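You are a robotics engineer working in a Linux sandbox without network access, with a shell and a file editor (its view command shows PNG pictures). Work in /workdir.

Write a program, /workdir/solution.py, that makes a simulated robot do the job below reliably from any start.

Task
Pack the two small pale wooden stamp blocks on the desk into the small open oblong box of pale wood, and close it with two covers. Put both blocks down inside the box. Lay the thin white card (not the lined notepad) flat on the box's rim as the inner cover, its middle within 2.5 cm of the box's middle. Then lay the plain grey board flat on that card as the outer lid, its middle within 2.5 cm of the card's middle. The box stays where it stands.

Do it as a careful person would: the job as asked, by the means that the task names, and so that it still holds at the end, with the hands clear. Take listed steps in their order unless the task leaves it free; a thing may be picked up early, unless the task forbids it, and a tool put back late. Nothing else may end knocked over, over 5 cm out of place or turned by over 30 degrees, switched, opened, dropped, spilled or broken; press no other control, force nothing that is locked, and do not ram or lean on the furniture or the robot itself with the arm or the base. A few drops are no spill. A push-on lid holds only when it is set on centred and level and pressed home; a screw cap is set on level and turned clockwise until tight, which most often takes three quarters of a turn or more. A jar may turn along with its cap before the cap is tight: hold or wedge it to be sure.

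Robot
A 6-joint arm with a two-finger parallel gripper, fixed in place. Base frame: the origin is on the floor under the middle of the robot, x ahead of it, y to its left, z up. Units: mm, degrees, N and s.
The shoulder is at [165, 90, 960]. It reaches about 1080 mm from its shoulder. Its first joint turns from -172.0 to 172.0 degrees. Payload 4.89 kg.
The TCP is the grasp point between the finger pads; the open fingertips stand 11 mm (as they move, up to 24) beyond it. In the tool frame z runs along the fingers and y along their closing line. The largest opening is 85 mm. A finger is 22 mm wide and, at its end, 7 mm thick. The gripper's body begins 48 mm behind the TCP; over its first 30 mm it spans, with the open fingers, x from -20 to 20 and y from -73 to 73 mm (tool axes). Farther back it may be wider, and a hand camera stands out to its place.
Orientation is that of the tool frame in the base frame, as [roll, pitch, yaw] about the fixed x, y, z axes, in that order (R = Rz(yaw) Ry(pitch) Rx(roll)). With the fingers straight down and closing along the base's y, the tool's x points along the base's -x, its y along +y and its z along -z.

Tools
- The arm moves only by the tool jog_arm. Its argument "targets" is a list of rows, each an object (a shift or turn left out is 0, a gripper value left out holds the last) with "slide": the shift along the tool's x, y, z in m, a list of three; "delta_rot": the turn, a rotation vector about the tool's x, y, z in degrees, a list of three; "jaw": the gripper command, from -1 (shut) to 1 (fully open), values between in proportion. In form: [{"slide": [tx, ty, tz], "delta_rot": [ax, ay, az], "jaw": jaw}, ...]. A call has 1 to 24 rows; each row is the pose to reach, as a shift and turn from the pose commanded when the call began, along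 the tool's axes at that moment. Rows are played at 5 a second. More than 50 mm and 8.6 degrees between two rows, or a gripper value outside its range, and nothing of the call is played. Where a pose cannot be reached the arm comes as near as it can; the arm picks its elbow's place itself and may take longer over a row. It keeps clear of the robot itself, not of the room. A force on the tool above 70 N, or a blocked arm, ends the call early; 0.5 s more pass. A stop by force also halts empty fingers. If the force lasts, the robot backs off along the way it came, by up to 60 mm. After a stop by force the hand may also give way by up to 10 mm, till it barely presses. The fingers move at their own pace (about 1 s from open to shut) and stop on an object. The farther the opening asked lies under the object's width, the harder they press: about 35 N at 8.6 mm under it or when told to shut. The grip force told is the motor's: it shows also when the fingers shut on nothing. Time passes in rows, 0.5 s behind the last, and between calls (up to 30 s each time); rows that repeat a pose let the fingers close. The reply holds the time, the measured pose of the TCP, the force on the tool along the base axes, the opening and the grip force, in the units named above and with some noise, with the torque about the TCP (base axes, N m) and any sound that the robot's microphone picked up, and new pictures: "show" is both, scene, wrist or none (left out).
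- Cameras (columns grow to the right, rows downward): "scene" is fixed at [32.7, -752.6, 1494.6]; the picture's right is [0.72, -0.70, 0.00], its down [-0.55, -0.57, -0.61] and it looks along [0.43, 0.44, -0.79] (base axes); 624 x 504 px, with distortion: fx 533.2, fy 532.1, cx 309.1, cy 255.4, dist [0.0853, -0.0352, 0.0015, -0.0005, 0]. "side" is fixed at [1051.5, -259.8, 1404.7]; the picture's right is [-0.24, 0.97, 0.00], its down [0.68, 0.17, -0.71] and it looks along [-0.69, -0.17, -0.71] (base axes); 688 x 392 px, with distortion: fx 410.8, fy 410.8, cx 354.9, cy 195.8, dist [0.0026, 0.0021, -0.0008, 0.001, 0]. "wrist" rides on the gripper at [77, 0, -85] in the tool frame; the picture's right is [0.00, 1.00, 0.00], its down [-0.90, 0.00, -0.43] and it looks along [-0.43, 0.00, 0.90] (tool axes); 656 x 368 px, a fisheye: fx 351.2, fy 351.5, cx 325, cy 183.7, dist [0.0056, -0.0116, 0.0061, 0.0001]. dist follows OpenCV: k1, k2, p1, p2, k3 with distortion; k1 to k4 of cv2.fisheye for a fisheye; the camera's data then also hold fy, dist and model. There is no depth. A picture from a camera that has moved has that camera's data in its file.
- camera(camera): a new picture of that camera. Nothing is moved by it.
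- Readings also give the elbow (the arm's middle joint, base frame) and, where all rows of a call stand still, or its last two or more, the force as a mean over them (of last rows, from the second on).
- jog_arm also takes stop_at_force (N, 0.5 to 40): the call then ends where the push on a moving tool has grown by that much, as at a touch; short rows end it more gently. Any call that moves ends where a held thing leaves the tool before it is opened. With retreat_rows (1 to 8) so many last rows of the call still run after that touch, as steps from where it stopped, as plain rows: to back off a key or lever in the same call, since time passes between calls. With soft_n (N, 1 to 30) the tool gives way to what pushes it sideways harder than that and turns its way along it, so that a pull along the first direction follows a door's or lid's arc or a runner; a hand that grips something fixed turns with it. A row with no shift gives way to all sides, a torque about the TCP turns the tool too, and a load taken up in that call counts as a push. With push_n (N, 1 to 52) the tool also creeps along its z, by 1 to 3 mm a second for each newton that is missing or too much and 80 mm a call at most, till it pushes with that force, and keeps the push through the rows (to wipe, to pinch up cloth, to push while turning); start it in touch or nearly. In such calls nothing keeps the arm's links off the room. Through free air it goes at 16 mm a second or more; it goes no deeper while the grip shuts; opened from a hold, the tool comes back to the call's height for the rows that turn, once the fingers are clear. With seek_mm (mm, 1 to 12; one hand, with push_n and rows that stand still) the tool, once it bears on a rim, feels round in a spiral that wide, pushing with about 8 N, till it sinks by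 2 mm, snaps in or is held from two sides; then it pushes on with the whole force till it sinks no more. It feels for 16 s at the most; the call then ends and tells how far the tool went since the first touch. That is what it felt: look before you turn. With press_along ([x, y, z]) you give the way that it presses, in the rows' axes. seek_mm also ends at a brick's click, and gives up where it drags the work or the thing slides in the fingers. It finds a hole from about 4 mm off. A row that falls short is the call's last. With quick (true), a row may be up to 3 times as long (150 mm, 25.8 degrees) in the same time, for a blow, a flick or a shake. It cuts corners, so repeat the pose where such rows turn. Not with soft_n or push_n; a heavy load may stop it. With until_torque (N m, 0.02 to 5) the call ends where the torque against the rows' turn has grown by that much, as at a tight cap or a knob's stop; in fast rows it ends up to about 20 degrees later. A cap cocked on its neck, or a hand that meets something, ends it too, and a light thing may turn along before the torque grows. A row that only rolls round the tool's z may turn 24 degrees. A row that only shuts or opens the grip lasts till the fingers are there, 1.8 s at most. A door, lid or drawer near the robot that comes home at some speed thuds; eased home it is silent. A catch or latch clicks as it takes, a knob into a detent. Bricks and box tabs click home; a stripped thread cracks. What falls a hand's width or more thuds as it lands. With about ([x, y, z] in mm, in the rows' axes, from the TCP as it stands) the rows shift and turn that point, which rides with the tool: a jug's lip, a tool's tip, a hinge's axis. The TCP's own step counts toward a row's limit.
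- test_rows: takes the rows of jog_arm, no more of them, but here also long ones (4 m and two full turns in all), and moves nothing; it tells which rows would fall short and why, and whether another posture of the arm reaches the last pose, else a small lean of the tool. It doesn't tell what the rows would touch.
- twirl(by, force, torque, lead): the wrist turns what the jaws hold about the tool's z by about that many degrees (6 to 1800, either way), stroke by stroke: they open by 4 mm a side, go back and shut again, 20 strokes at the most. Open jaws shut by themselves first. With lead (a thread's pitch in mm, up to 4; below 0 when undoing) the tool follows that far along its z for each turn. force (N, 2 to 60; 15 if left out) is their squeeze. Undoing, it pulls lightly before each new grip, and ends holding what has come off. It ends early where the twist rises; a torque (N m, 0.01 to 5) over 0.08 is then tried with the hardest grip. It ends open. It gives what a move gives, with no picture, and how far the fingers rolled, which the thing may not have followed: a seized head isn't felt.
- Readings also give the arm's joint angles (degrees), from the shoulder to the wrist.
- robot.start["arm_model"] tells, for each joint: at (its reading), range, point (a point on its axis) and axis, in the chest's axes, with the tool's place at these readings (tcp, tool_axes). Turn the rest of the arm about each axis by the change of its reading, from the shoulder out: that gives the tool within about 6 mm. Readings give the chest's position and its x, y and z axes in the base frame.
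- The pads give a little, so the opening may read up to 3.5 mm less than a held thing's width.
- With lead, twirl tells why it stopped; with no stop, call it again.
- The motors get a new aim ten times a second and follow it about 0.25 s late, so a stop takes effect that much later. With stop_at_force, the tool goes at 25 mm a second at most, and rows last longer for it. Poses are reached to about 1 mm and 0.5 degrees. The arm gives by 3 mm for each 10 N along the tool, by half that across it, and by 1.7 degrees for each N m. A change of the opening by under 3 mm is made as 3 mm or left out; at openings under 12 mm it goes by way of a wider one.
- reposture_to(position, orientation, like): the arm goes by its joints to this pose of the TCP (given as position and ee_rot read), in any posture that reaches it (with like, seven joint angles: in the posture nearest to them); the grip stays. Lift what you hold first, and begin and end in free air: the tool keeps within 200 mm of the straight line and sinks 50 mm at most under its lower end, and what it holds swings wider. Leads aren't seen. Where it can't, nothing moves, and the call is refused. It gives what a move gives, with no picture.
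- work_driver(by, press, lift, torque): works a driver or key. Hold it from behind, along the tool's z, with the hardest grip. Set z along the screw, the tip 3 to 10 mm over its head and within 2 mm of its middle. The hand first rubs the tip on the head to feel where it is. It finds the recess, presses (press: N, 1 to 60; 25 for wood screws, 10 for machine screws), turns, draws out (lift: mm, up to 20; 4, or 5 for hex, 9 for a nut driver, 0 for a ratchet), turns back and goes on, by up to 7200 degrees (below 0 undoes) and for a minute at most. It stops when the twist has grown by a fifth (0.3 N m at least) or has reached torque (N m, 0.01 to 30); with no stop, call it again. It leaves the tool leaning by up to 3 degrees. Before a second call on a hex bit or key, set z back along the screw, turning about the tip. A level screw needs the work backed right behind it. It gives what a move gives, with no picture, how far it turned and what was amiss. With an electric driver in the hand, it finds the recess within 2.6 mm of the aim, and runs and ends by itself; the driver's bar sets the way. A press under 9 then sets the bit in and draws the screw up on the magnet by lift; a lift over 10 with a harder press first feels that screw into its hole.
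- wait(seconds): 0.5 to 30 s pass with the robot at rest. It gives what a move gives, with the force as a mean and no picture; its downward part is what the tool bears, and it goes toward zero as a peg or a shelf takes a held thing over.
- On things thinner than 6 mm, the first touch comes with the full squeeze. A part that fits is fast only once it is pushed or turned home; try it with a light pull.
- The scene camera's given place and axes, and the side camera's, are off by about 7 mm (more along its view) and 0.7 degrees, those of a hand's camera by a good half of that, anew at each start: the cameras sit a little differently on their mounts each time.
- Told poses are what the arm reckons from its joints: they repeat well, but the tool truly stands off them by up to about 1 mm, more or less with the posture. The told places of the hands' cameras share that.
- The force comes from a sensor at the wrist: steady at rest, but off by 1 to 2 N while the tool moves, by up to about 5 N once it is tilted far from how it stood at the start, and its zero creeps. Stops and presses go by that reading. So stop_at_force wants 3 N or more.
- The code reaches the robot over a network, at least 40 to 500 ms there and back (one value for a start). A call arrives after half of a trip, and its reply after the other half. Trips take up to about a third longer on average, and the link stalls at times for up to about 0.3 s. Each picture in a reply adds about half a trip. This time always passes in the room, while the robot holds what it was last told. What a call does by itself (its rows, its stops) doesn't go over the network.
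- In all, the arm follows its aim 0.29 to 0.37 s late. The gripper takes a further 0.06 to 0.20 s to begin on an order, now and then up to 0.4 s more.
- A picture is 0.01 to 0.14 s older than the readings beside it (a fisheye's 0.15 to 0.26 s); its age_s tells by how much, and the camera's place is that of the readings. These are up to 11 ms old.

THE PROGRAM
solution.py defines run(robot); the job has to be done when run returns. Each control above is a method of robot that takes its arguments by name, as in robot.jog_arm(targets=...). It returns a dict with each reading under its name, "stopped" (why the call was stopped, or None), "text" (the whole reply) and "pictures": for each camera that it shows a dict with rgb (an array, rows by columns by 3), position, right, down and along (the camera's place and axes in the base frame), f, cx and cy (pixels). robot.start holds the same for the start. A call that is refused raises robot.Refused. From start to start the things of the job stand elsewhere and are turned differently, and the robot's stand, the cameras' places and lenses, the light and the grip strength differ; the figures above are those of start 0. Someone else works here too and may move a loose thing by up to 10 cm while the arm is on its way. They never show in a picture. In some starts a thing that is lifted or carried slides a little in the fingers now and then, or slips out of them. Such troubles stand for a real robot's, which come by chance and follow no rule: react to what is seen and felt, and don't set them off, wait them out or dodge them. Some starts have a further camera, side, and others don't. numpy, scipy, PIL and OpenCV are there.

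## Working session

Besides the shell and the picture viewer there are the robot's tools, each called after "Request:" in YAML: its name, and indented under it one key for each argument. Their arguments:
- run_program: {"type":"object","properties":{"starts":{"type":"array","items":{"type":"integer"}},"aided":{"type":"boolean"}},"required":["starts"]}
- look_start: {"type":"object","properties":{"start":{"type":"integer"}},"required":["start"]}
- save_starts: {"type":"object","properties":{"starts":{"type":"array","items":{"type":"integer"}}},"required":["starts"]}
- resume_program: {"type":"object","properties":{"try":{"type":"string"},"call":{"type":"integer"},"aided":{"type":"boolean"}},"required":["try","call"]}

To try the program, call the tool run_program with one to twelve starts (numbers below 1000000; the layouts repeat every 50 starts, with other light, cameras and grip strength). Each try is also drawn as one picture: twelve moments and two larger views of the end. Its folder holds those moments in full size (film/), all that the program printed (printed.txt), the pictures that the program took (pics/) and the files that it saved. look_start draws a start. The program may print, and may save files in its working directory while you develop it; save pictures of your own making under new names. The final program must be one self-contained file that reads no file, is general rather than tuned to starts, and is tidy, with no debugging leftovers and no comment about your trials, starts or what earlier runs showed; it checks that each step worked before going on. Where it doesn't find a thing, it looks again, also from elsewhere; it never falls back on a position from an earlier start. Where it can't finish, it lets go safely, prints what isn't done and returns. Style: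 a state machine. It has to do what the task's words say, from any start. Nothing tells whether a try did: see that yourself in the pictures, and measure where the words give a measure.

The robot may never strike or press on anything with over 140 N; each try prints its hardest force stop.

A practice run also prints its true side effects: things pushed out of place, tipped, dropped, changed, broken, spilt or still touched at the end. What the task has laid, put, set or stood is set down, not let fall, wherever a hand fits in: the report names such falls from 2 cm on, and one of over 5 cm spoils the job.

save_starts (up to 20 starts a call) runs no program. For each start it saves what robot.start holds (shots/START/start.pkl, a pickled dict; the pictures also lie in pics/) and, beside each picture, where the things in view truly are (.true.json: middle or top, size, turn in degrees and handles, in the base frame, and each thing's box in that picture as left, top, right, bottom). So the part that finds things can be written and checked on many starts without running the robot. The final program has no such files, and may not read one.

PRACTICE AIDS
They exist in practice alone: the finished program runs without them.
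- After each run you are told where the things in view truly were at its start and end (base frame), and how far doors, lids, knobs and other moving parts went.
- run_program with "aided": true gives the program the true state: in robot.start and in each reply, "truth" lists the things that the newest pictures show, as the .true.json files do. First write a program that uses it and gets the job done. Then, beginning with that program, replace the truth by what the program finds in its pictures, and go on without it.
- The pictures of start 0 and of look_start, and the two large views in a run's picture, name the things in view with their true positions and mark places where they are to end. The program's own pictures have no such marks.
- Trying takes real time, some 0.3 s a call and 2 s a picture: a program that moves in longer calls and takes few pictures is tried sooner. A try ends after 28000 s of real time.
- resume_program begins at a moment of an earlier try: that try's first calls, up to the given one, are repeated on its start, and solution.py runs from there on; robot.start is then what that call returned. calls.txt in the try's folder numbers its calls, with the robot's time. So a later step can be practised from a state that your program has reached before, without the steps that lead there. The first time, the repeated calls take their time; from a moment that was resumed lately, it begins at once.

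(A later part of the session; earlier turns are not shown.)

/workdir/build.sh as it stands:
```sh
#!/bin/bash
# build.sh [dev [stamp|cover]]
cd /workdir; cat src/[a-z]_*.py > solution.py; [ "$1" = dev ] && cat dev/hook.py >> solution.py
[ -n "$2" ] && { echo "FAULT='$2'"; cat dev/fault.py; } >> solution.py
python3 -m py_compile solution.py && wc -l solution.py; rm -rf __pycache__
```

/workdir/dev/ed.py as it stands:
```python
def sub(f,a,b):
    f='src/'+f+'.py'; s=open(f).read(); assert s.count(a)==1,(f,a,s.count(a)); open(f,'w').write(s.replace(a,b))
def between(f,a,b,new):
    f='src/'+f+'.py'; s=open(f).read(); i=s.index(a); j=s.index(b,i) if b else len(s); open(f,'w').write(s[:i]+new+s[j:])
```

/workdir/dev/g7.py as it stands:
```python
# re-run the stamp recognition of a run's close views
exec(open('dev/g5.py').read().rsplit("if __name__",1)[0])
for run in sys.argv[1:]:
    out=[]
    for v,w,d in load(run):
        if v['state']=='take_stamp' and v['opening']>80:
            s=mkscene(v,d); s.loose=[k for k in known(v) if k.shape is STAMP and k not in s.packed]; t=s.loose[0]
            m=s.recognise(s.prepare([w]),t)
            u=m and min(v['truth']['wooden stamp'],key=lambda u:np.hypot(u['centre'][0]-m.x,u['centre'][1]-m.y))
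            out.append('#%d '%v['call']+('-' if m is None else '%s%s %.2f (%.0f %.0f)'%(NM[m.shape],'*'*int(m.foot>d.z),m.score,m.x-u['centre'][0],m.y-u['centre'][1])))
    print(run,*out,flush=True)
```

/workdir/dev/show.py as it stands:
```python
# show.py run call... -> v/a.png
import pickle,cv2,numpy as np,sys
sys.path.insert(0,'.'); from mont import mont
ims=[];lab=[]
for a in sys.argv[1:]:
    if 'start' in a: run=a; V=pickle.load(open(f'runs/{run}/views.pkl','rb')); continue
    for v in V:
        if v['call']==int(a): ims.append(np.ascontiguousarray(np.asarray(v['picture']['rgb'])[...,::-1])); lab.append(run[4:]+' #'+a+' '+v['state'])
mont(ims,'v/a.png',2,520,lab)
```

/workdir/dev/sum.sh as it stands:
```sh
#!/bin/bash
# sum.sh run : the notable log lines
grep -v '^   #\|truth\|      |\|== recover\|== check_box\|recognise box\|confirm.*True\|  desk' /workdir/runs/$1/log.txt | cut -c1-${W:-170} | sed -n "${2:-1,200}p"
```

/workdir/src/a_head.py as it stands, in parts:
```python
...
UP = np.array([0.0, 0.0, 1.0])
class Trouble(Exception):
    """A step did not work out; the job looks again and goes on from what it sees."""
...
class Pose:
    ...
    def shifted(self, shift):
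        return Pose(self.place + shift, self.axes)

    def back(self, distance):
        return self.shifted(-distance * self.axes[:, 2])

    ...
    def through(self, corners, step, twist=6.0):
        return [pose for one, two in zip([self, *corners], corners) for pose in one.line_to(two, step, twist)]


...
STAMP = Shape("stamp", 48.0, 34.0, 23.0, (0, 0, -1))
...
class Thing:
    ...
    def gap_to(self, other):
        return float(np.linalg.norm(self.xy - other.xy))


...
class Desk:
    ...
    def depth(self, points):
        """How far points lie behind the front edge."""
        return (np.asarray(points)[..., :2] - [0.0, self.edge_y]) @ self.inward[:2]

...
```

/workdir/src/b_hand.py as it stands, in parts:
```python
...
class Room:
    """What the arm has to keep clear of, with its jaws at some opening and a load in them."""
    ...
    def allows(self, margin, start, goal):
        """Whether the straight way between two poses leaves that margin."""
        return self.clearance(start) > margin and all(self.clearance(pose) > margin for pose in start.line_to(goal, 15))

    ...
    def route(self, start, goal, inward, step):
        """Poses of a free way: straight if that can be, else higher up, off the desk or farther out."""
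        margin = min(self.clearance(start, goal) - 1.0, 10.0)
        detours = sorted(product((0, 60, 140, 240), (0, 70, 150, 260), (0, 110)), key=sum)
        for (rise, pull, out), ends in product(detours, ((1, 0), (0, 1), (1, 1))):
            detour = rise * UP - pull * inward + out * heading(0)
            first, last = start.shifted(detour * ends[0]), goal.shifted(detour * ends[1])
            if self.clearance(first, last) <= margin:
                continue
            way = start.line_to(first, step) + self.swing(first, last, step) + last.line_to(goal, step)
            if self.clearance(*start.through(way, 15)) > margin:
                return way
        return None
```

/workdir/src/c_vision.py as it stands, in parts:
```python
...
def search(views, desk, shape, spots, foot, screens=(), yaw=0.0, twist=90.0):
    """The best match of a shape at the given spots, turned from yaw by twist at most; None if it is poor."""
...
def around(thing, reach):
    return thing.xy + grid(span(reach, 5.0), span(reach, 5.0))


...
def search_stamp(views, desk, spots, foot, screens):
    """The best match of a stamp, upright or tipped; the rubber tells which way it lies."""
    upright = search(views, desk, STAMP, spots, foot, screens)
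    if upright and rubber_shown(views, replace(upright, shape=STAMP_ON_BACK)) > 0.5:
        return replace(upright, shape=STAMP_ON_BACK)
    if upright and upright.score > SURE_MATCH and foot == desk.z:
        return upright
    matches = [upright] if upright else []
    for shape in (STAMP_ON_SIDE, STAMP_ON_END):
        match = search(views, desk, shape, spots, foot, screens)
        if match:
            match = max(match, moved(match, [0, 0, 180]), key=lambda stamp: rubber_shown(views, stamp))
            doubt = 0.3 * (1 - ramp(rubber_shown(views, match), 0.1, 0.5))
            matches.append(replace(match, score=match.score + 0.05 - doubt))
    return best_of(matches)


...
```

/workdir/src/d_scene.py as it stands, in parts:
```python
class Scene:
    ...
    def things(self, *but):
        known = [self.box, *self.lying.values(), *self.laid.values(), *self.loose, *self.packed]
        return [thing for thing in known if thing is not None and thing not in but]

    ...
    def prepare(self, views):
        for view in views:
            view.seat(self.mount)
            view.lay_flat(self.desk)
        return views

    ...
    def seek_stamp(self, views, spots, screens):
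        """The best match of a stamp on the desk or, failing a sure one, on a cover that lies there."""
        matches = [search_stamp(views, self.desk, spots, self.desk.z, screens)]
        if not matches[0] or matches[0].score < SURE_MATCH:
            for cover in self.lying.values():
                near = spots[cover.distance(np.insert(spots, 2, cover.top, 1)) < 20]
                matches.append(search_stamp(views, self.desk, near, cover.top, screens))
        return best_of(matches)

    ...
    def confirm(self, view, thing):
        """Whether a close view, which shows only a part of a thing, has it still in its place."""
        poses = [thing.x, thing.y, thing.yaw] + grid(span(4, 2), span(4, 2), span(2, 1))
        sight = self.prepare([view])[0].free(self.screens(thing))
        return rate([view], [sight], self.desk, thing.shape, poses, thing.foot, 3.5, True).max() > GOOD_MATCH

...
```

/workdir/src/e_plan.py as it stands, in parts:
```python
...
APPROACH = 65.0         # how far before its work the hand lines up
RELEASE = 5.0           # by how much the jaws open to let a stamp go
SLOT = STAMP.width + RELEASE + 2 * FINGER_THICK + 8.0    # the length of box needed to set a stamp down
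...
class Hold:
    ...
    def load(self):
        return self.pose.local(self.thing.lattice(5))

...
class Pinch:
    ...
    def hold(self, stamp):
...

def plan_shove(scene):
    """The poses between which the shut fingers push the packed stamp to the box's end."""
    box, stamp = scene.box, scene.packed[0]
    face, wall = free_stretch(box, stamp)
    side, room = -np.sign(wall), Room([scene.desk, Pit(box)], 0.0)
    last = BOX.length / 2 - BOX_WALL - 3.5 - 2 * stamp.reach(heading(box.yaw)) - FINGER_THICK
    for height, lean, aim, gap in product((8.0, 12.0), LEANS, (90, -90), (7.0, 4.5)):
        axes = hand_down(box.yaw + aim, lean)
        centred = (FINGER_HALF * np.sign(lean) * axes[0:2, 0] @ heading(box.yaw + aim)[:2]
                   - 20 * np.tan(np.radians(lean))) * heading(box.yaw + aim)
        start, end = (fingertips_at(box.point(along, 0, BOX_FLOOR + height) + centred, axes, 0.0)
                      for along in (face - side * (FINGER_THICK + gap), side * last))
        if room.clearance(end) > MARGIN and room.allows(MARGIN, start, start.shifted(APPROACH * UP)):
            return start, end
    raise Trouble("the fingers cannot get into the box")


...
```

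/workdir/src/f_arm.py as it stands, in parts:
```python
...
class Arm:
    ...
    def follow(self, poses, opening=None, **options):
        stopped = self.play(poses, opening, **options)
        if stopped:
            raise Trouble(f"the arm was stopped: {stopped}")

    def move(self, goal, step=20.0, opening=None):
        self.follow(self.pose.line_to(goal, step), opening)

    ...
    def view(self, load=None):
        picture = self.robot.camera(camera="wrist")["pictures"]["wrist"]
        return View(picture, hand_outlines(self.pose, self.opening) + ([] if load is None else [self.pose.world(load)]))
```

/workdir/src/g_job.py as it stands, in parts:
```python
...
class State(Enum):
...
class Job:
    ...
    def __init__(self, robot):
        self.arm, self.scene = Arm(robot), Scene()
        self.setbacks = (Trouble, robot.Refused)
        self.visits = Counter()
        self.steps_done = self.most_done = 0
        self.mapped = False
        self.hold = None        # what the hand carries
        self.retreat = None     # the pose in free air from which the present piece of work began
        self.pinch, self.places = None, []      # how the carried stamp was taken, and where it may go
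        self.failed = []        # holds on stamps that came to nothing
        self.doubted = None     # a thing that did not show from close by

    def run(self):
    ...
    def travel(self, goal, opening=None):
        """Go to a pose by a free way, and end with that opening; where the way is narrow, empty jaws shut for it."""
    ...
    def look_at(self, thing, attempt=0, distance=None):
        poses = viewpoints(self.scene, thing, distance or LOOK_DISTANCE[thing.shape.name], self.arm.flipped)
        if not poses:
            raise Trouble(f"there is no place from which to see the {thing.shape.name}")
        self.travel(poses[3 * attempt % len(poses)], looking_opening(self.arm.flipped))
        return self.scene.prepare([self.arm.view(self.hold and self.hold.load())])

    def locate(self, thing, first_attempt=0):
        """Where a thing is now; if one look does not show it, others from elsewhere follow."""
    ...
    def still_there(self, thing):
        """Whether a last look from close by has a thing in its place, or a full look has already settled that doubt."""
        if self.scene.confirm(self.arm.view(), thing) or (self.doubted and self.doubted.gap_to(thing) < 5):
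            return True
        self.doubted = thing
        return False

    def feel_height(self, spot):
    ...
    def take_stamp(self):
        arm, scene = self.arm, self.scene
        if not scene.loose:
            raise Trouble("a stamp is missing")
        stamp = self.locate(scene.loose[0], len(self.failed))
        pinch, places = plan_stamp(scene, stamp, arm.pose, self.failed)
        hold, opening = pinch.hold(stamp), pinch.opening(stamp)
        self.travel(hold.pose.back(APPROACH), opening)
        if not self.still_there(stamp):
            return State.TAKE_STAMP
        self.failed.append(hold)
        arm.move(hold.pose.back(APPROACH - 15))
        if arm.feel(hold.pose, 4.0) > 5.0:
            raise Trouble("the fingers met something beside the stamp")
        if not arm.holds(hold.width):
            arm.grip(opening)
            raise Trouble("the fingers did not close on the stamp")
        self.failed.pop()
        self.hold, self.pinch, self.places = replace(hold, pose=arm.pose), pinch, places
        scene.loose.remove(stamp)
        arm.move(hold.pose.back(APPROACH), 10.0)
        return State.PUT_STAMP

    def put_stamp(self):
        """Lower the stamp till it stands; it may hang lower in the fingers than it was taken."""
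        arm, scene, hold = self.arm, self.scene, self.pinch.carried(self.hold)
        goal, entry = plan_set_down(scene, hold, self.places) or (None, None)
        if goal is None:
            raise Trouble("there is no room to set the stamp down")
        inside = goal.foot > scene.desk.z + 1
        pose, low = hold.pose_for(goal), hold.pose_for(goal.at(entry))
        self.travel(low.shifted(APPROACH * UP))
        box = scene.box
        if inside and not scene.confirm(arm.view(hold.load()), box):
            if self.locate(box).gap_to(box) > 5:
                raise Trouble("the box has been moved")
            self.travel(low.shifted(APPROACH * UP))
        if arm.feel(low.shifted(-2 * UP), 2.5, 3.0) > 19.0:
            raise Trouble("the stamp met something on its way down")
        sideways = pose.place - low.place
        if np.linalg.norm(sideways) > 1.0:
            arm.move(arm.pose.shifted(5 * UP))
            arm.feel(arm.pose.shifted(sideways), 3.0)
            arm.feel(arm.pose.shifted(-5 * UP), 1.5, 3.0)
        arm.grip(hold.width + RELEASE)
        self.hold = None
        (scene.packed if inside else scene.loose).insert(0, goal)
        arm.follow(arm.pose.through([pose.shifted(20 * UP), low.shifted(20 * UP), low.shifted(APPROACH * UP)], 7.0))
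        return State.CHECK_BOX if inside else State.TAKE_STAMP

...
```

```bash
cd /workdir && W=200 dev/sum.sh 017_start33 '1,70'; ls runs/017_start33; grep -h 'SLID' runs/0{09,14,17}*/log.txt | cut -c1-170 | head -50
```

```text
== map_desk call 0 t 0.0
  things box@(696,-506,735,y5) s0.95 e(0.2 0.9 0.1) card@(516,-530,735,y-0) s0.91 e(0.1 0.3 -0.1) board@(277,-489,735,y90) s0.88 e(0.3 1.1 0.1) stamp@(367,-467,735,y-51) s0.95 e(0.0 0.4 -1.7) stamp@(5
  recal [ 2.7  1.2  5.9  0.  -0.2 -0.1] z 734.4832192447006 box@(696,-506,734,y5) s0.95 e(0.2 1.2 0.1) card@(516,-529,734,y-0) s0.91 e(0.3 0.6 -0.1) board@(278,-489,734,y90) s0.88 e(0.5 1.3 -0.2) stam
  packed
== take_stamp call 23 t 76.2
  recognise stamp stamp@(367,-465,734,y-49) s0.97 e(0.0 1.6 -0.1)
   plan_stamp Pinch(quarter=2, lean=8, shift=0.0, skew=0, play=16, tumble=False)
** SLID wooden stamp take_stamp # 32 [ 3.6 -3.8 53.1] ([362.0, -464.0, 747.0], 128.0, 1)
!! Trouble('the arm was stopped: stopped in row 7: the held thing left the tool; the commanded pose is now the measured one')
== survey call 34 t 99.0
  things box@(696,-506,734,y5) s0.96 e(0.1 1.3 0.0) card@(516,-530,734,y-0) s0.91 e(0.1 0.5 -0.0) board@(277,-489,734,y90) s0.85 e(-0.1 1.3 0.1) stamp@(362,-463,734,y-54) s0.90 e(0.0 0.9 -1.7) stamp@(
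  packed
== take_stamp call 47 t 154.8
  recognise stamp stamp@(362,-462,734,y-52) s0.94 e(0.4 1.6 0.3)
   plan_stamp Pinch(quarter=2, lean=8, shift=0.0, skew=0, play=16, tumble=False)
== put_stamp call 56 t 175.2
  packed stamp@(703,-505,739,y95) s1.00 e(0.4 0.9 0.1)
== make_room call 64 t 196.8
  packed stamp@(733,-502,739,y95) s0.99 e(-0.5 0.7 -1.0)
== take_stamp call 72 t 218.8
  recognise stamp stamp@(528,-452,735,y60) s0.95 e(-5.2 -7.1 0.3)
   plan_stamp Pinch(quarter=0, lean=8, shift=0.0, skew=0, play=16, tumble=False)
** SLID wooden stamp take_stamp # 81 [ 8.6  0.5 -0.6] ([536.0, -437.0, 811.0], 61.0, 0)
== put_stamp call 81 t 240.0
!! Trouble('the stamp met something on its way down')
== survey call 90 t 262.4
  things box@(697,-506,734,y5) s0.97 e(0.6 1.3 0.0) card@(516,-529,734,y-0) s0.91 e(0.0 0.7 -0.0) board@(277,-489,734,y-90) s0.88 e(-0.1 1.4 0.0) stamp@(532,-443,734,y51) s0.82 e(0.0 1.6 -9.3) stamp@(
  packed stamp@(733,-502,739,y95) s1.00 e(-0.6 0.8 -1.0)
== take_stamp call 103 t 313.5
  recognise stamp stamp@(527,-452,735,y61) s0.91 e(-4.8 -7.2 0.9)
   plan_stamp Pinch(quarter=0, lean=8, shift=0.0, skew=0, play=16, tumble=False)
** SLID wooden stamp take_stamp # 112 [ 55.4 206.2  52.2] ([734.0, -503.0, 751.0], 96.0, 0)
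!! Trouble('the arm was stopped: stopped in row 8: the held thing left the tool; the commanded pose is now the measured one')
== survey call 114 t 336.9
  things box@(696,-506,734,y5) s0.97 e(0.4 1.1 0.0) card@(516,-529,734,y-0) s0.91 e(0.0 0.7 -0.1) board@(277,-489,734,y-90) s0.89 e(-0.2 1.3 0.0) (48.0,)stamp@(61,-719,734,y-63) s0.39 e(-164.3 -605.8 
  packed stamp@(734,-502,739,y95) s1.00 e(-0.5 0.6 -0.9)
== take_stamp call 127 t 387.0
  recognise stamp None
  recognise stamp None
  recognise stamp None
!! Trouble('the stamp is not where it was')
== survey call 134 t 401.2
  things box@(697,-506,734,y5) s0.97 e(0.6 1.1 0.1) card@(516,-530,734,y0) s0.91 e(-0.0 0.4 0.0) board@(277,-489,734,y-90) s0.89 e(-0.3 1.2 0.0) stamp@(664,-783,734,y66) s0.50 e(-70.2 -279.8 -30.3) st
  packed stamp@(732,-502,739,y95) s1.00 e(-2.1 0.6 -1.0)
== take_stamp call 147 t 452.3
  recognise stamp None
  recognise stamp None
  recognise stamp None
!! Trouble('the stamp is not where it was')
== survey call 154 t 467.5
  things box@(697,-506,734,y5) s0.97 e(0.7 1.1 0.1) card@(516,-529,734,y0) s0.91 e(0.0 0.6 0.1) board@(277,-489,734,y-90) s0.89 e(-0.3 1.1 0.1) stamp@(720,-776,734,y-27) s0.51 e(-13.7 -273.3 57.1) sta
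  packed stamp@(732,-502,739,y95) s1.00 e(-2.1 0.9 -0.5)
== take_stamp call 167 t 521.6
!! Trouble('there is no free way for the arm')
== survey call 167 t 521.6
  things box@(697,-506,734,y5) s0.98 e(0.7 1.1 0.1) card@(516,-529,734,y0) s0.92 e(0.2 0.7 0.0) board@(277,-489,734,y-90) s0.89 e(-0.2 1.4 0.2) stamp@(720,-776,734,y-27) s0.51 e(-13.7 -273.3 57.1) sta
  packed stamp@(732,-502,739,y95) s1.00 e(-2.0 0.5 -0.9)
== take_stamp call 180 t 575.3
!! Trouble('there is no free way for the arm')
== survey call 180 t 575.3
  things box@(697,-506,734,y5) s0.97 e(0.6 1.0 0.1) card@(516,-529,734,y0) s0.90 e(0.1 0.7 0.0) board@(277,-489,734,y-90) s0.88 e(-0.2 1.2 0.2) (48.0,)stamp@(96,-718,734,y34) s0.27 e(-129.3 -605.3 62.
  packed stamp@(733,-502,739,y95) s1.00 e(-0.5 0.7 -0.9)
== take_stamp call 193 t 628.8
  recognise stamp None
  recognise stamp None
  recognise stamp None
!! Trouble('the stamp is not where it was')
== survey call 200 t 645.4
  things box@(697,-506,734,y5) s0.96 e(0.9 1.4 0.0) card@(516,-529,734,y0) s0.90 e(-0.0 0.7 0.1) board@(277,-489,734,y-90) s0.89 e(-0.1 1.4 0.0) (48.0,)stamp@(342,-409,738,y34) s0.26 e(117.0 -295.6 62
  packed stamp@(734,-502,739,y95) s1.00 e(-0.4 0.7 -1.0)
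calls.txt
film
film.png
log.txt
pics
printed.txt
solution.py
views.pkl
** SLID insert card lay_cover # 83 [-0.  -4.   0.3] ([611.0, -521.0, 785.0], 5.0, 0)
** SLID insert card lay_cover # 86 [-0.  -3.9  0.2] ([729.0, -522.0, 785.0], 5.0, 0)
** SLID wooden stamp put_stamp # 31 [1.  0.2 2.3] ([501.0, -642.0, 814.0], -85.0, 2)
** SLID insert card lay_cover # 105 [-0.  -8.3  0.4] ([520.0, -637.0, 785.0], 5.0, 0)
** SLID cover board lay_cover # 147 [ 0.1 -6.7 -0.5] ([521.0, -632.0, 788.0], 5.0, 0)
** SLID wooden stamp put_stamp # 54 [ 16.8 -93.3  55.6] ([315.0, -541.0, 752.0], -104.0, 90)
** SLID wooden stamp put_stamp # 33 [-1.1 -0.   2.3] ([539.0, -608.0, 757.0], -85.0, 0)
** SLID wooden stamp take_stamp # 56 [-3.6  1.1  8.4] ([307.0, -491.0, 799.0], -109.0, 5)
** SLID insert card lay_cover # 85 [ 0.1 -8.2  0.3] ([558.0, -600.0, 785.0], 5.0, 0)
** SLID cover board lay_cover # 128 [ 0.1 -6.1 -0.4] ([558.0, -595.0, 788.0], 5.0, 0)
** SLID wooden stamp put_stamp # 31 [1.3 1.1 4.3] ([722.0, -576.0, 814.0], 95.0, 4)
** SLID insert card lay_cover # 83 [-0.  -3.5  0.3] ([728.0, -566.0, 785.0], 5.0, 0)
** SLID wooden stamp put_stamp # 31 [0.  0.2 3.5] ([718.0, -450.0, 813.0], 95.0, 0)
** SLID insert card lay_cover # 102 [-0.  -3.1  0.2] ([696.0, -520.0, 785.0], 5.0, 0)
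** SLID wooden stamp put_stamp # 32 [-10.  -10.9  60.1] ([430.0, -479.0, 747.0], 72.0, 1)
** SLID insert card lay_cover # 125 [ 0.5 -8.3 -0.7] ([559.0, -566.0, 785.0], 5.0, 0)
** SLID cover board lay_cover # 160 [ 0.1 -6.  -0.5] ([559.0, -562.0, 788.0], 5.0, 0)
** SLID wooden stamp put_stamp # 31 [  9.1 -80.   62.4] ([539.0, -567.0, 752.0], 127.0, 90)
** SLID wooden stamp put_stamp # 139 [-0.2 -0.3  3.4] ([726.0, -498.0, 756.0], 95.0, 3)
** SLID insert card lay_cover # 105 [-0.1 -4.3  0.2] ([840.0, -522.0, 785.0], 5.0, 0)
** SLID insert card lay_cover # 82 [-0.4 -4.   0.2] ([667.0, -571.0, 785.0], 5.0, 0)
** SLID insert card lay_cover # 95 [-0.  -6.   0.6] ([669.0, -524.0, 785.0], 5.0, 0)
** SLID cover board lay_cover # 126 [-58.8 -46.9   2.3] ([628.0, -546.0, 773.0], -25.0, 23)
** SLID cover board lay_cover # 127 [-0.1 -0.2 21.7] ([628.0, -546.0, 773.0], -25.0, 23)
** SLID cover board lay_cover # 150 [-13.  -24.4   1.2] ([777.0, -551.0, 796.0], -4.0, 11)
** SLID cover board lay_cover # 151 [12.1  0.7 10. ] ([788.0, -538.0, 797.0], 5.0, 10)
** SLID cover board lay_cover # 152 [ 0.1 -9.1 10. ] ([789.0, -548.0, 788.0], 5.0, 0)
** SLID insert card lay_cover # 99 [-26.7 -47.3  -3.6] ([482.0, -402.0, 772.0], -8.0, 45)
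** SLID insert card lay_cover # 100 [  1.4 -37.1   8.8] ([484.0, -389.0, 735.0], -8.0, 0)
** SLID insert card lay_cover # 102 [-26.2 -45.4  -7. ] ([599.0, -423.0, 773.0], -3.0, 46)
** SLID insert card lay_cover # 103 [  1.7 -37.5  15.5] ([600.0, -416.0, 735.0], -4.0, 0)
** SLID insert card lay_cover # 86 [-3.5  0.5 -0.5] ([749.0, -505.0, 817.0], 4.0, 0)
** SLID cover board lay_cover # 126 [-21.  -47.1   1.5] ([487.0, -480.0, 775.0], -15.0, 28)
** SLID cover board lay_cover # 127 [  1.1 -38.4  14.1] ([487.0, -473.0, 737.0], -14.0, 0)
** SLID wooden stamp take_stamp # 32 [ 3.6 -3.8 53.1] ([362.0, -464.0, 747.0], 128.0, 1)
** SLID wooden stamp take_stamp # 81 [ 8.6  0.5 -0.6] ([536.0, -437.0, 811.0], 61.0, 0)
** SLID wooden stamp take_stamp # 112 [ 55.4 206.2  52.2] ([734.0, -503.0, 751.0], 96.0, 0)
** SLID wooden stamp recover # 71 [-0.5 -0.   3.8] ([491.0, -537.0, 806.0], -83.0, 3)
** SLID wooden stamp take_stamp # 96 [-21.4 -80.8  55.9] ([413.0, -567.0, 751.0], -61.0, 171)
** SLID wooden stamp take_stamp # 181 [ 7.  -0.1  6.9] ([399.0, -668.0, 788.0], 150.0, 175)
** SLID wooden stamp put_stamp # 182 [-1.6  0.1  5. ] ([418.0, -559.0, 813.0], 8.0, 89)
** SLID wooden stamp take_stamp # 198 [ 3.1 -0.1  5.3] ([413.0, -521.0, 796.0], 8.0, 91)
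** SLID insert card lay_cover # 254 [-28.  -17.  -21.8] ([783.0, -428.0, 801.0], -2.0, 18)
** SLID insert card lay_cover # 255 [-12.4 -15.2   5.1] ([768.0, -414.0, 786.0], -7.0, 37)
** SLID insert card lay_cover # 256 [-11.6  32.1   1.8] ([757.0, -418.0, 818.0], -1.0, 0)
** SLID cover board lay_cover # 326 [5.8 0.1 0.7] ([838.0, -448.0, 820.0], 13.0, 0)
** SLID wooden stamp put_stamp # 58 [0.  0.5 4.1] ([615.0, -494.0, 756.0], -85.0, 1)
** SLID insert card lay_cover # 124 [-25.1 -46.5  -8.6] ([438.0, -450.0, 773.0], -9.0, 47)
** SLID insert card lay_cover # 125 [  2.3 -37.8   9. ] ([440.0, -437.0, 735.0], -9.0, 0)
```

```bash
cd /workdir && cat > /tmp/e1.py <<'EOF'
import sys; sys.path.insert(0,'dev')
from ed import *
sub('d_scene','''                matches.append(search_stamp(views, self.desk, near, cover.top, screens))
''','''                rough = search_stamp(views, self.desk, near, cover.top, screens)
                matches.append(rough and search_stamp(views, self.desk, around(rough, 20.0), cover.top, screens))
''')
sub('g_job','''        box = scene.box
        if inside and not scene.confirm(arm.view(hold.load()), box):
            if self.locate(box).gap_to(box) > 5:
                raise Trouble("the box has been moved")
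            self.travel(low.shifted(APPROACH * UP))
''','''        if inside and not self.still_there(scene.box):
            raise Trouble("the box does not show in its place")
''')
sub('g_job','''        return self.scene.prepare([self.arm.view(self.hold and self.hold.load())])
''','''        return self.scene.prepare([self.arm.view()])
''')
sub('g_job','''        if self.scene.confirm(self.arm.view(), thing) or (self.doubted and self.doubted.gap_to(thing) < 5):
            return True
        self.doubted = thing
        return False
''','''        view = self.arm.view(self.hold and self.hold.load())
        if self.scene.confirm(view, thing) or any(old.gap_to(thing) < 5 for old in self.doubted):
            return True
        self.doubted.append(thing)
        return False
''')
sub('g_job','''        self.doubted = None     # a thing that did not show from close by
''','''        self.doubted = []       # things that did not show from close by
''')
sub('g_job','''        arm.move(hold.pose.back(APPROACH), 10.0)
        return State.PUT_STAMP
''','''        arm.follow(arm.pose.through(plan_lift(scene, hold), 10.0))
        return State.PUT_STAMP
''')
sub('e_plan','''def plan_shove(scene):''','''def plan_lift(scene, hold):
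    """The corners of the way up with a stamp; from near the desk's edge it leads inward where there is room."""
    desk, room = scene.desk, Room([scene.desk, *scene.things()], hold.width, hold.load())
    free, lifted = hold.pose.back(15.0), hold.pose.back(APPROACH)
    short = CARRY_DEPTH - desk.depth(lifted.place)
    ends = (lifted.shifted(way * desk.inward) for way in np.arange(short, 0.0, -20.0))
    return [free, next((end for end in ends if room.allows(6.0, free, end)), lifted)]


def plan_shove(scene):''')
sub('e_plan','''RELEASE = 5.0 ''','''CARRY_DEPTH = 110.0     # how far behind the desk's edge a stamp is carried
RELEASE = 5.0 ''')
sub('b_hand','''(0, 70, 150, 260)''','''(0, 35, 70, 110, 160, 260)''')
EOF
python3 /tmp/e1.py && ./build.sh dev && python3 dev/g7.py 017_start33 017_start34 017_start31 && cat dev/g5.py | head -40; cat dev/pl.py | head -60
```

```text
1834 solution.py
017_start33 #25 up 0.97 (0 2) #49 up 0.94 (0 2) #74 up* 1.18 (-0 1) #105 up* 1.18 (0 1) #129 - #131 - #133 - #149 - #151 - #153 - #195 - #197 - #199 - #215 up* 0.89 (51 -270) #220 up* 0.77 (126 -263) #243 - #245 - #247 -
017_start34 #26 up 1.00 (-1 1) #55 up 1.00 (-1 1) #89 up 1.00 (-1 0) #114 back 1.00 (-2 2) #116 back 1.00 (-5 -0) #130 back 1.00 (0 2) #132 back 1.00 (-2 1) #137 back 0.99 (1 2) #139 back 1.00 (-2 1) #164 back 0.99 (2 -62) #166 back 1.00 (2 -63) #172 back 0.99 (2 -62) #174 back 1.00 (2 -63) #189 side 1.05 (-0 1) #191 side 1.04 (-1 -1) #207 up 1.00 (-0 1)
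017_start31 #25 up 1.00 (1 1) #51 up 1.00 (1 2) #65 up 1.00 (1 2)
# full recognition on the cover cases
exec(open('dev/g4.py').read().split("if __name__")[0])
NM={STAMP:'up',STAMP_ON_SIDE:'side',STAMP_ON_END:'end',STAMP_ON_BACK:'back'}
def mkscene(v,d):
    s=Scene(); s.desk=d; s.mount=v['mount']; K=known(v); s.box=[t for t in K if t.shape is BOX][0]
    s.lying={t.shape:t for t in K if t.shape in(CARD,BOARD)}; s.packed=[t for t in K if t.shape is STAMP and t.gap_to(s.box)<50]; return s
def show(m,t):
    if not m: return 'None'
    return '%s%s %.2f(%.0f %.0f %.0f)'%('' if m.shape is t.shape and m.gap_to(t)<5 else '!!',NM[m.shape],m.score,m.x-t.x,m.y-t.y,wrap(m.yaw-t.yaw,180 if t.shape is STAMP else 360))
if __name__=='__main__':
  for run in sys.argv[1:] or RUNS+['015_start17','015_start19','015_start24']:
    if run[:3]=='016': V,C=cases(run); ov=[x for x in V if x[0]['state']=='OV']
    else:
        V=load(run); k={'17':(71,80,STAMP,470,-571,95),'19':(40,49,STAMP,484,-502,100),'24':(41,51,STAMP_ON_BACK,544,-464,2)}[run[-2:]]
        ov=[x for x in V if k[0]<=x[0]['call']<=k[1]][:5]; C=[(Thing(k[2],*k[3:],736),'card')]; V=[]
    s=mkscene(ov[0][0],ov[0][2]); t0=time.time(); s.read_things(s.prepare([x[1] for x in ov]))
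    print(run,'%.0fs'%(time.time()-t0),[(k.name,round(c.score,2)) for k,c in s.lying.items()],['%s %.2f (%.0f %.0f)'%(NM[m.shape],m.score,m.x,m.y) for m in s.loose])
    for n,(t,name) in enumerate(C):
        m=min(s.loose,key=t.gap_to); out=['   ',name,NM[t.shape],'OV',show(m,t)]
        for v,w,d in V:
            if v['state']=='close%d'%n:
                keep=list(s.loose); r=s.recognise(s.prepare([w]),m); out+=['|',show(r,t)]; s.loose=keep
            if v['state']=='confirm%d'%n and r: s.update(m,r); out+=['confirm',s.confirm(w,r)]; s.update(r,m)
        keep=list(s.loose); out+=['|| both',show(s.recognise(s.prepare([w for v,w,d in V if v['state']=='close%d'%n]),m),t)] if V else []; s.loose=keep
        print(*out,flush=True)
exec(open('dev/common.py').read())
def scene_of(s):
    T=truth(s); dk=[t for t in T if t['name']=='cane desk top'][0]['top']; S=Scene()
    S.desk=Desk(edge_y=dk[1]+334,sorter_x=dk[0]-108,shade=np.array([dk[0]+586,dk[1]+101.+DS]),foot=np.array([dk[0]+661,dk[1]+78.]))
    g=lambda sh:[Thing(sh,t['centre'][0],t['centre'][1],t['yaw']+(90 if sh is BOARD else 0),735.) for t in T if t['name']==NAMES[sh.name]]
    S.box=g(BOX)[0]; S.lying={CARD:g(CARD)[0],BOARD:g(BOARD)[0]}; S.loose=g(STAMP); return S
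DS=float(os.environ.get("DS",0))
def sim(S,out):
    S.loose.sort(key=lambda t:-np.linalg.norm(t.xy-S.desk.shade))
    for t in S.things():
        n=len(viewpoints(S,t,LOOK_DISTANCE[t.shape.name],False))
        if n<3: out.append(f'FEWVIEWS {t.shape.name} {n}')
    for k in range(9):
        if not S.loose: break
        if S.packed and abs(np.subtract(*free_stretch(S.box,S.packed[0])))<SLOT:
            st=S.packed[0]; side=np.sign(S.box.local(st.point())[0]); S.packed=[st.at(S.box.point(5*side,0,5),st.yaw+4)]
            a,b=plan_shove(S); S.packed=[st.at(S.box.point(38*side,0,5),st.yaw+2)]; out.append('sh%d'%np.degrees(np.arccos(-a.axes[2,2]+-1e-9)))
        r=plan_stamp(S,S.loose[0],viewpoints(S,S.loose[0],200,False)[0],[])
        P,pl=r; out+=['TUMBLE']*P.tumble; g,en=plan_set_down(S,P.carried(P.hold(S.loose[0])),pl); out+=['ENTRY']*bool(np.linalg.norm(en-g.point())>1); S.loose.pop(0)
        (S.packed if g.foot>736 else S.loose).insert(0,g); out.append('%s%d'%('in' if g.foot>736 else 'ASIDE',P.lean))
    if S.loose: raise Trouble('LOOP')
    if os.environ.get('ST'): return
    for sh in (CARD,BOARD):
        c=S.lying[sh]
        for k in range(8):
            if plan_take(S,c,S.things(c),1.5): break
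            h,w=plan_slide(S,c); c=c.at(c.point()+w); S.lying[sh]=c
            out.append('sl%d/%d/%d'%(np.degrees(np.arccos(-h.pose.axes[2,2]-1e-9))+.1,h.width,bearing(h.pose.axes[:,0])))
        else: raise Trouble('NOTAKE')
        vp=viewpoints(S,c,300,True); h=plan_take(S,c,S.things(c)); out.append('sw%d'%wrap(bearing(h.pose.axes[:,2])+90))
        hub=Pose(S.desk.point(520,-130,265),hand_level(-65)); R=Room([S.desk,*S.things()],30,None,True)
        if not vp or not R.route(hub,vp[0],S.desk.inward,42) or not R.route(vp[0],h.pose.back(35),S.desk.inward,42): out.append('NOROUTE %d'%len(vp))
        del S.lying[sh]; p,o,g=plan_lay(S,h)
        if not Room([S.desk,*S.things()],h.width,h.load(),True).route(h.pose.shifted(85*UP),p.shifted(30*UP),S.desk.inward,25): out.append('NOCARRY')
        out.append('lay%d/%d/%d'%(wrap(g.yaw-S.box.yaw,90),np.degrees(np.arcsin(-p.axes[2,2]))+.1,g.gap_to(S.support(sh))+.1)); S.laid[sh]=g
        if not Room([S.desk,*S.things()],30,None,True).route(p.shifted(-40*heading(bearing(p.axes[:,2]))),hub,S.desk.inward,42): out.append('NOBACK')
        try: S.laid[sh]=m=moved(g,[-20,0,0]); plan_retake(S,m)
        except Trouble: out.append('nort')
        S.laid[sh]=g
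if __name__=='__main__':
  for s in eval(sys.argv[1]):
    t0=time.time(); o=[]
    try: sim(scene_of(s),o)
    except Trouble as e: o+=['FAIL',e]
    print(s,*o,'%.0fs'%(time.time()-t0),flush=True)
```

```bash
cd /workdir && W=260 dev/sum.sh 017_start33 '70,100'; python3 dev/show.py 017_start33 215 220
```

```text
  packed stamp@(734,-502,739,y95) s1.00 e(-0.4 0.7 -1.0)
== take_stamp call 213 t 695.0
  recognise stamp stamp@(275,-390,738,y52) s0.79 e(49.5 -277.0 80.5)
   plan_stamp Pinch(quarter=0, lean=8, shift=0.0, skew=0, play=16, tumble=False)
  confirm stamp False
== take_stamp call 218 t 705.9
  recognise stamp stamp@(326,-389,738,y-17) s0.73 e(100.5 -276.2 11.5)
   plan_stamp Pinch(quarter=2, lean=8, shift=0.0, skew=0, play=16, tumble=False)
!! Trouble('the fingers did not close on the stamp')
== survey call 228 t 730.9
  things box@(696,-506,734,y5) s0.96 e(0.4 1.4 0.1) card@(516,-529,734,y0) s0.91 e(-0.0 0.6 0.1) board@(277,-488,734,y-90) s0.88 e(-0.3 1.5 0.0) (48.0,)stamp@(712,-770,734,y-21) s0.26 e(-21.7 -266.8 62.9) stamp@(734,-502,739,y95) s1.00 e(-0.4 0.7 -1.0)
  packed stamp@(734,-502,739,y95) s1.00 e(-0.3 0.5 -1.0)
== take_stamp call 241 t 781.7
  recognise stamp None
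  recognise stamp None
  recognise stamp None
!! Trouble('the stamp is not where it was')
== survey call 248 t 795.9
  things box@(697,-506,734,y5) s0.91 e(0.9 1.2 0.1) card@(516,-529,734,y0) s0.89 e(0.1 0.8 0.1) board@(277,-488,734,y-90) s0.87 e(-0.2 1.7 0.1) (48.0,)stamp@(864,-760,734,y25) s0.35 e(129.8 -256.7 -70.7) stamp@(734,-502,739,y95) s1.00 e(-0.3 0.5 -1.0)
  packed stamp@(734,-502,739,y95) s1.00 e(-0.3 0.6 -1.0)
SEQ MD CB TS R S CB TS PS CB MR CB TS PS R S CB TS R S CB TS R S CB TS R S CB TS R S CB TS R S CB TS R S CB TS TS R S CB TS R S CB
```

View /workdir/v/a.png

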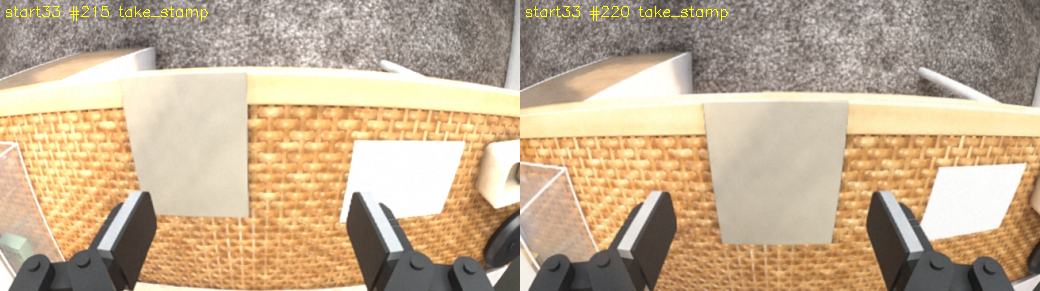

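```bash
cd /workdir && cat > /tmp/e2.py <<'EOF'
import sys; sys.path.insert(0,'dev')
from ed import *
sub('c_vision','''    upright = search(views, desk, STAMP, spots, foot, screens)
''','''    spots = spots[desk.depth(spots) > 0]
    upright = search(views, desk, STAMP, spots, foot, screens)
''')
EOF
python3 /tmp/e2.py && ./build.sh dev && python3 dev/g7.py 017_start33 && nproc && (python3 dev/g5.py 2>&1 | cut -c1-200 | tail -42)
```

```text
1835 solution.py
017_start33 #25 up 0.97 (0 2) #49 up 0.94 (0 2) #74 up* 1.18 (-0 1) #105 up* 1.18 (0 1) #129 - #131 - #133 - #149 - #151 - #153 - #195 - #197 - #199 - #215 - #220 - #243 - #245 - #247 -
2
016_start28 28s [('board', 0.98), ('card', 0.86)] ['up 0.97 (270 -586)', 'up 1.05 (552 -516)']
    card up OV up 1.05(-2 3 -1) | up 1.09(-1 2 1) | up 1.13(-1 2 -1) confirm True || both up 1.05(-1 2 -0)
016_start29 26s [('board', 0.9), ('card', 0.88)] ['up 0.96 (595 -667)', 'up 0.60 (286 -534)']
    card end OV !!up 0.60(1 1 -103) | end 0.91(-1 -3 -1) | end 1.17(2 -4 -4) confirm True || both end 1.18(1 -2 -1)
016_start30 30s [('board', 0.98), ('card', 0.88)] ['side 0.93 (503 -541)', 'up 0.63 (135 -532)']
    card side OV side 0.93(2 1 1) | side 0.98(0 1 -2) | side 0.94(1 1 -0) confirm True || both side 0.95(1 2 -0)
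    board side OV !!up 0.63(-17 4 4) | side 1.16(1 1 -0) | side 0.77(4 -2 1) confirm False || both side 1.01(1 1 -0)
016_start31 33s [('board', 0.98), ('card', 0.91)] ['side 0.88 (439 -466)', 'up 0.99 (621 -580)']
    card side OV side 0.88(1 1 15) | side 1.11(1 3 1) | side 1.14(0 2 2) confirm True || both side 1.13(0 2 3)
016_start32 33s [('board', 0.98), ('card', 0.94)] ['side 1.07 (155 -610)', 'side 1.02 (550 -512)']
    card side OV side 1.02(-0 1 1) | side 1.05(-4 1 0) | side 1.11(-2 1 -0) confirm True || both side 1.06(-2 1 0)
    board side OV side 1.07(-1 1 -7) | side 1.15(-1 0 -0) | side 1.14(-0 -1 5) confirm False || both side 1.11(-1 -0 -0)
016_start33 37s [('board', 0.88), ('card', 0.85)] ['side 0.78 (518 -535)', 'side 0.90 (587 -520)']
    card side OV side 0.78(4 3 -19) | !!end 0.84(-5 -1 1) | side 1.04(1 -0 1) confirm True || both side 0.95(-0 -0 9)
    card side OV side 0.90(1 -0 -16) | side 0.74(-0 1 -0) | side 1.00(-1 0 3) confirm False || both side 0.91(0 1 -2)
016_start34 27s [('board', 0.99), ('card', 0.89)] ['up 1.00 (448 -496)', 'up 0.87 (574 -471)']
    card up OV up 0.87(-2 3 -0) | up 1.09(-2 1 2) | up 1.17(-1 1 0) confirm True || both up 1.11(-2 1 1)
016_start35 33s [('board', 0.95), ('card', 0.89)] ['up 1.10 (138 -572)', 'up 0.97 (412 -450)']
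    card up OV up 0.97(-1 4 -3) | up 0.97(1 1 -0) | up 1.02(-3 0 -0) confirm True || both up 0.99(-0 1 1)
    board up OV up 1.10(-3 2 -1) | up 1.10(0 0 0) | up 1.09(-0 0 1) confirm True || both up 1.09(0 0 0)
016_start69 43s [('board', 0.88), ('card', 0.88)] ['up 1.10 (280 -421)', 'side 1.00 (470 -431)']
    card side OV side 1.00(-0 1 -0) | !!end 1.06(-4 -5 12) | side 0.90(1 -2 -0) confirm True || both side 1.03(1 -2 -1)
    board up OV up 1.10(1 -0 2) | up 1.10(1 1 1) | up 1.11(3 2 1) confirm True || both up 1.10(1 1 1)
015_start17 25s [('board', 0.98), ('card', 0.85)] ['up 0.81 (473 -574)']
    card up OV up 0.81(3 -3 0)
015_start19 41s [('board', 0.88), ('card', 0.8)] ['up 0.79 (484 -503)', 'up 0.89 (598 -480)']
    card up OV up 0.79(0 -1 2)
015_start24 23s [('board', 0.95), ('card', 0.79)] ['up 0.90 (408 -566)', 'back 1.02 (546 -464)']
    card back OV back 1.02(2 0 -2)
```

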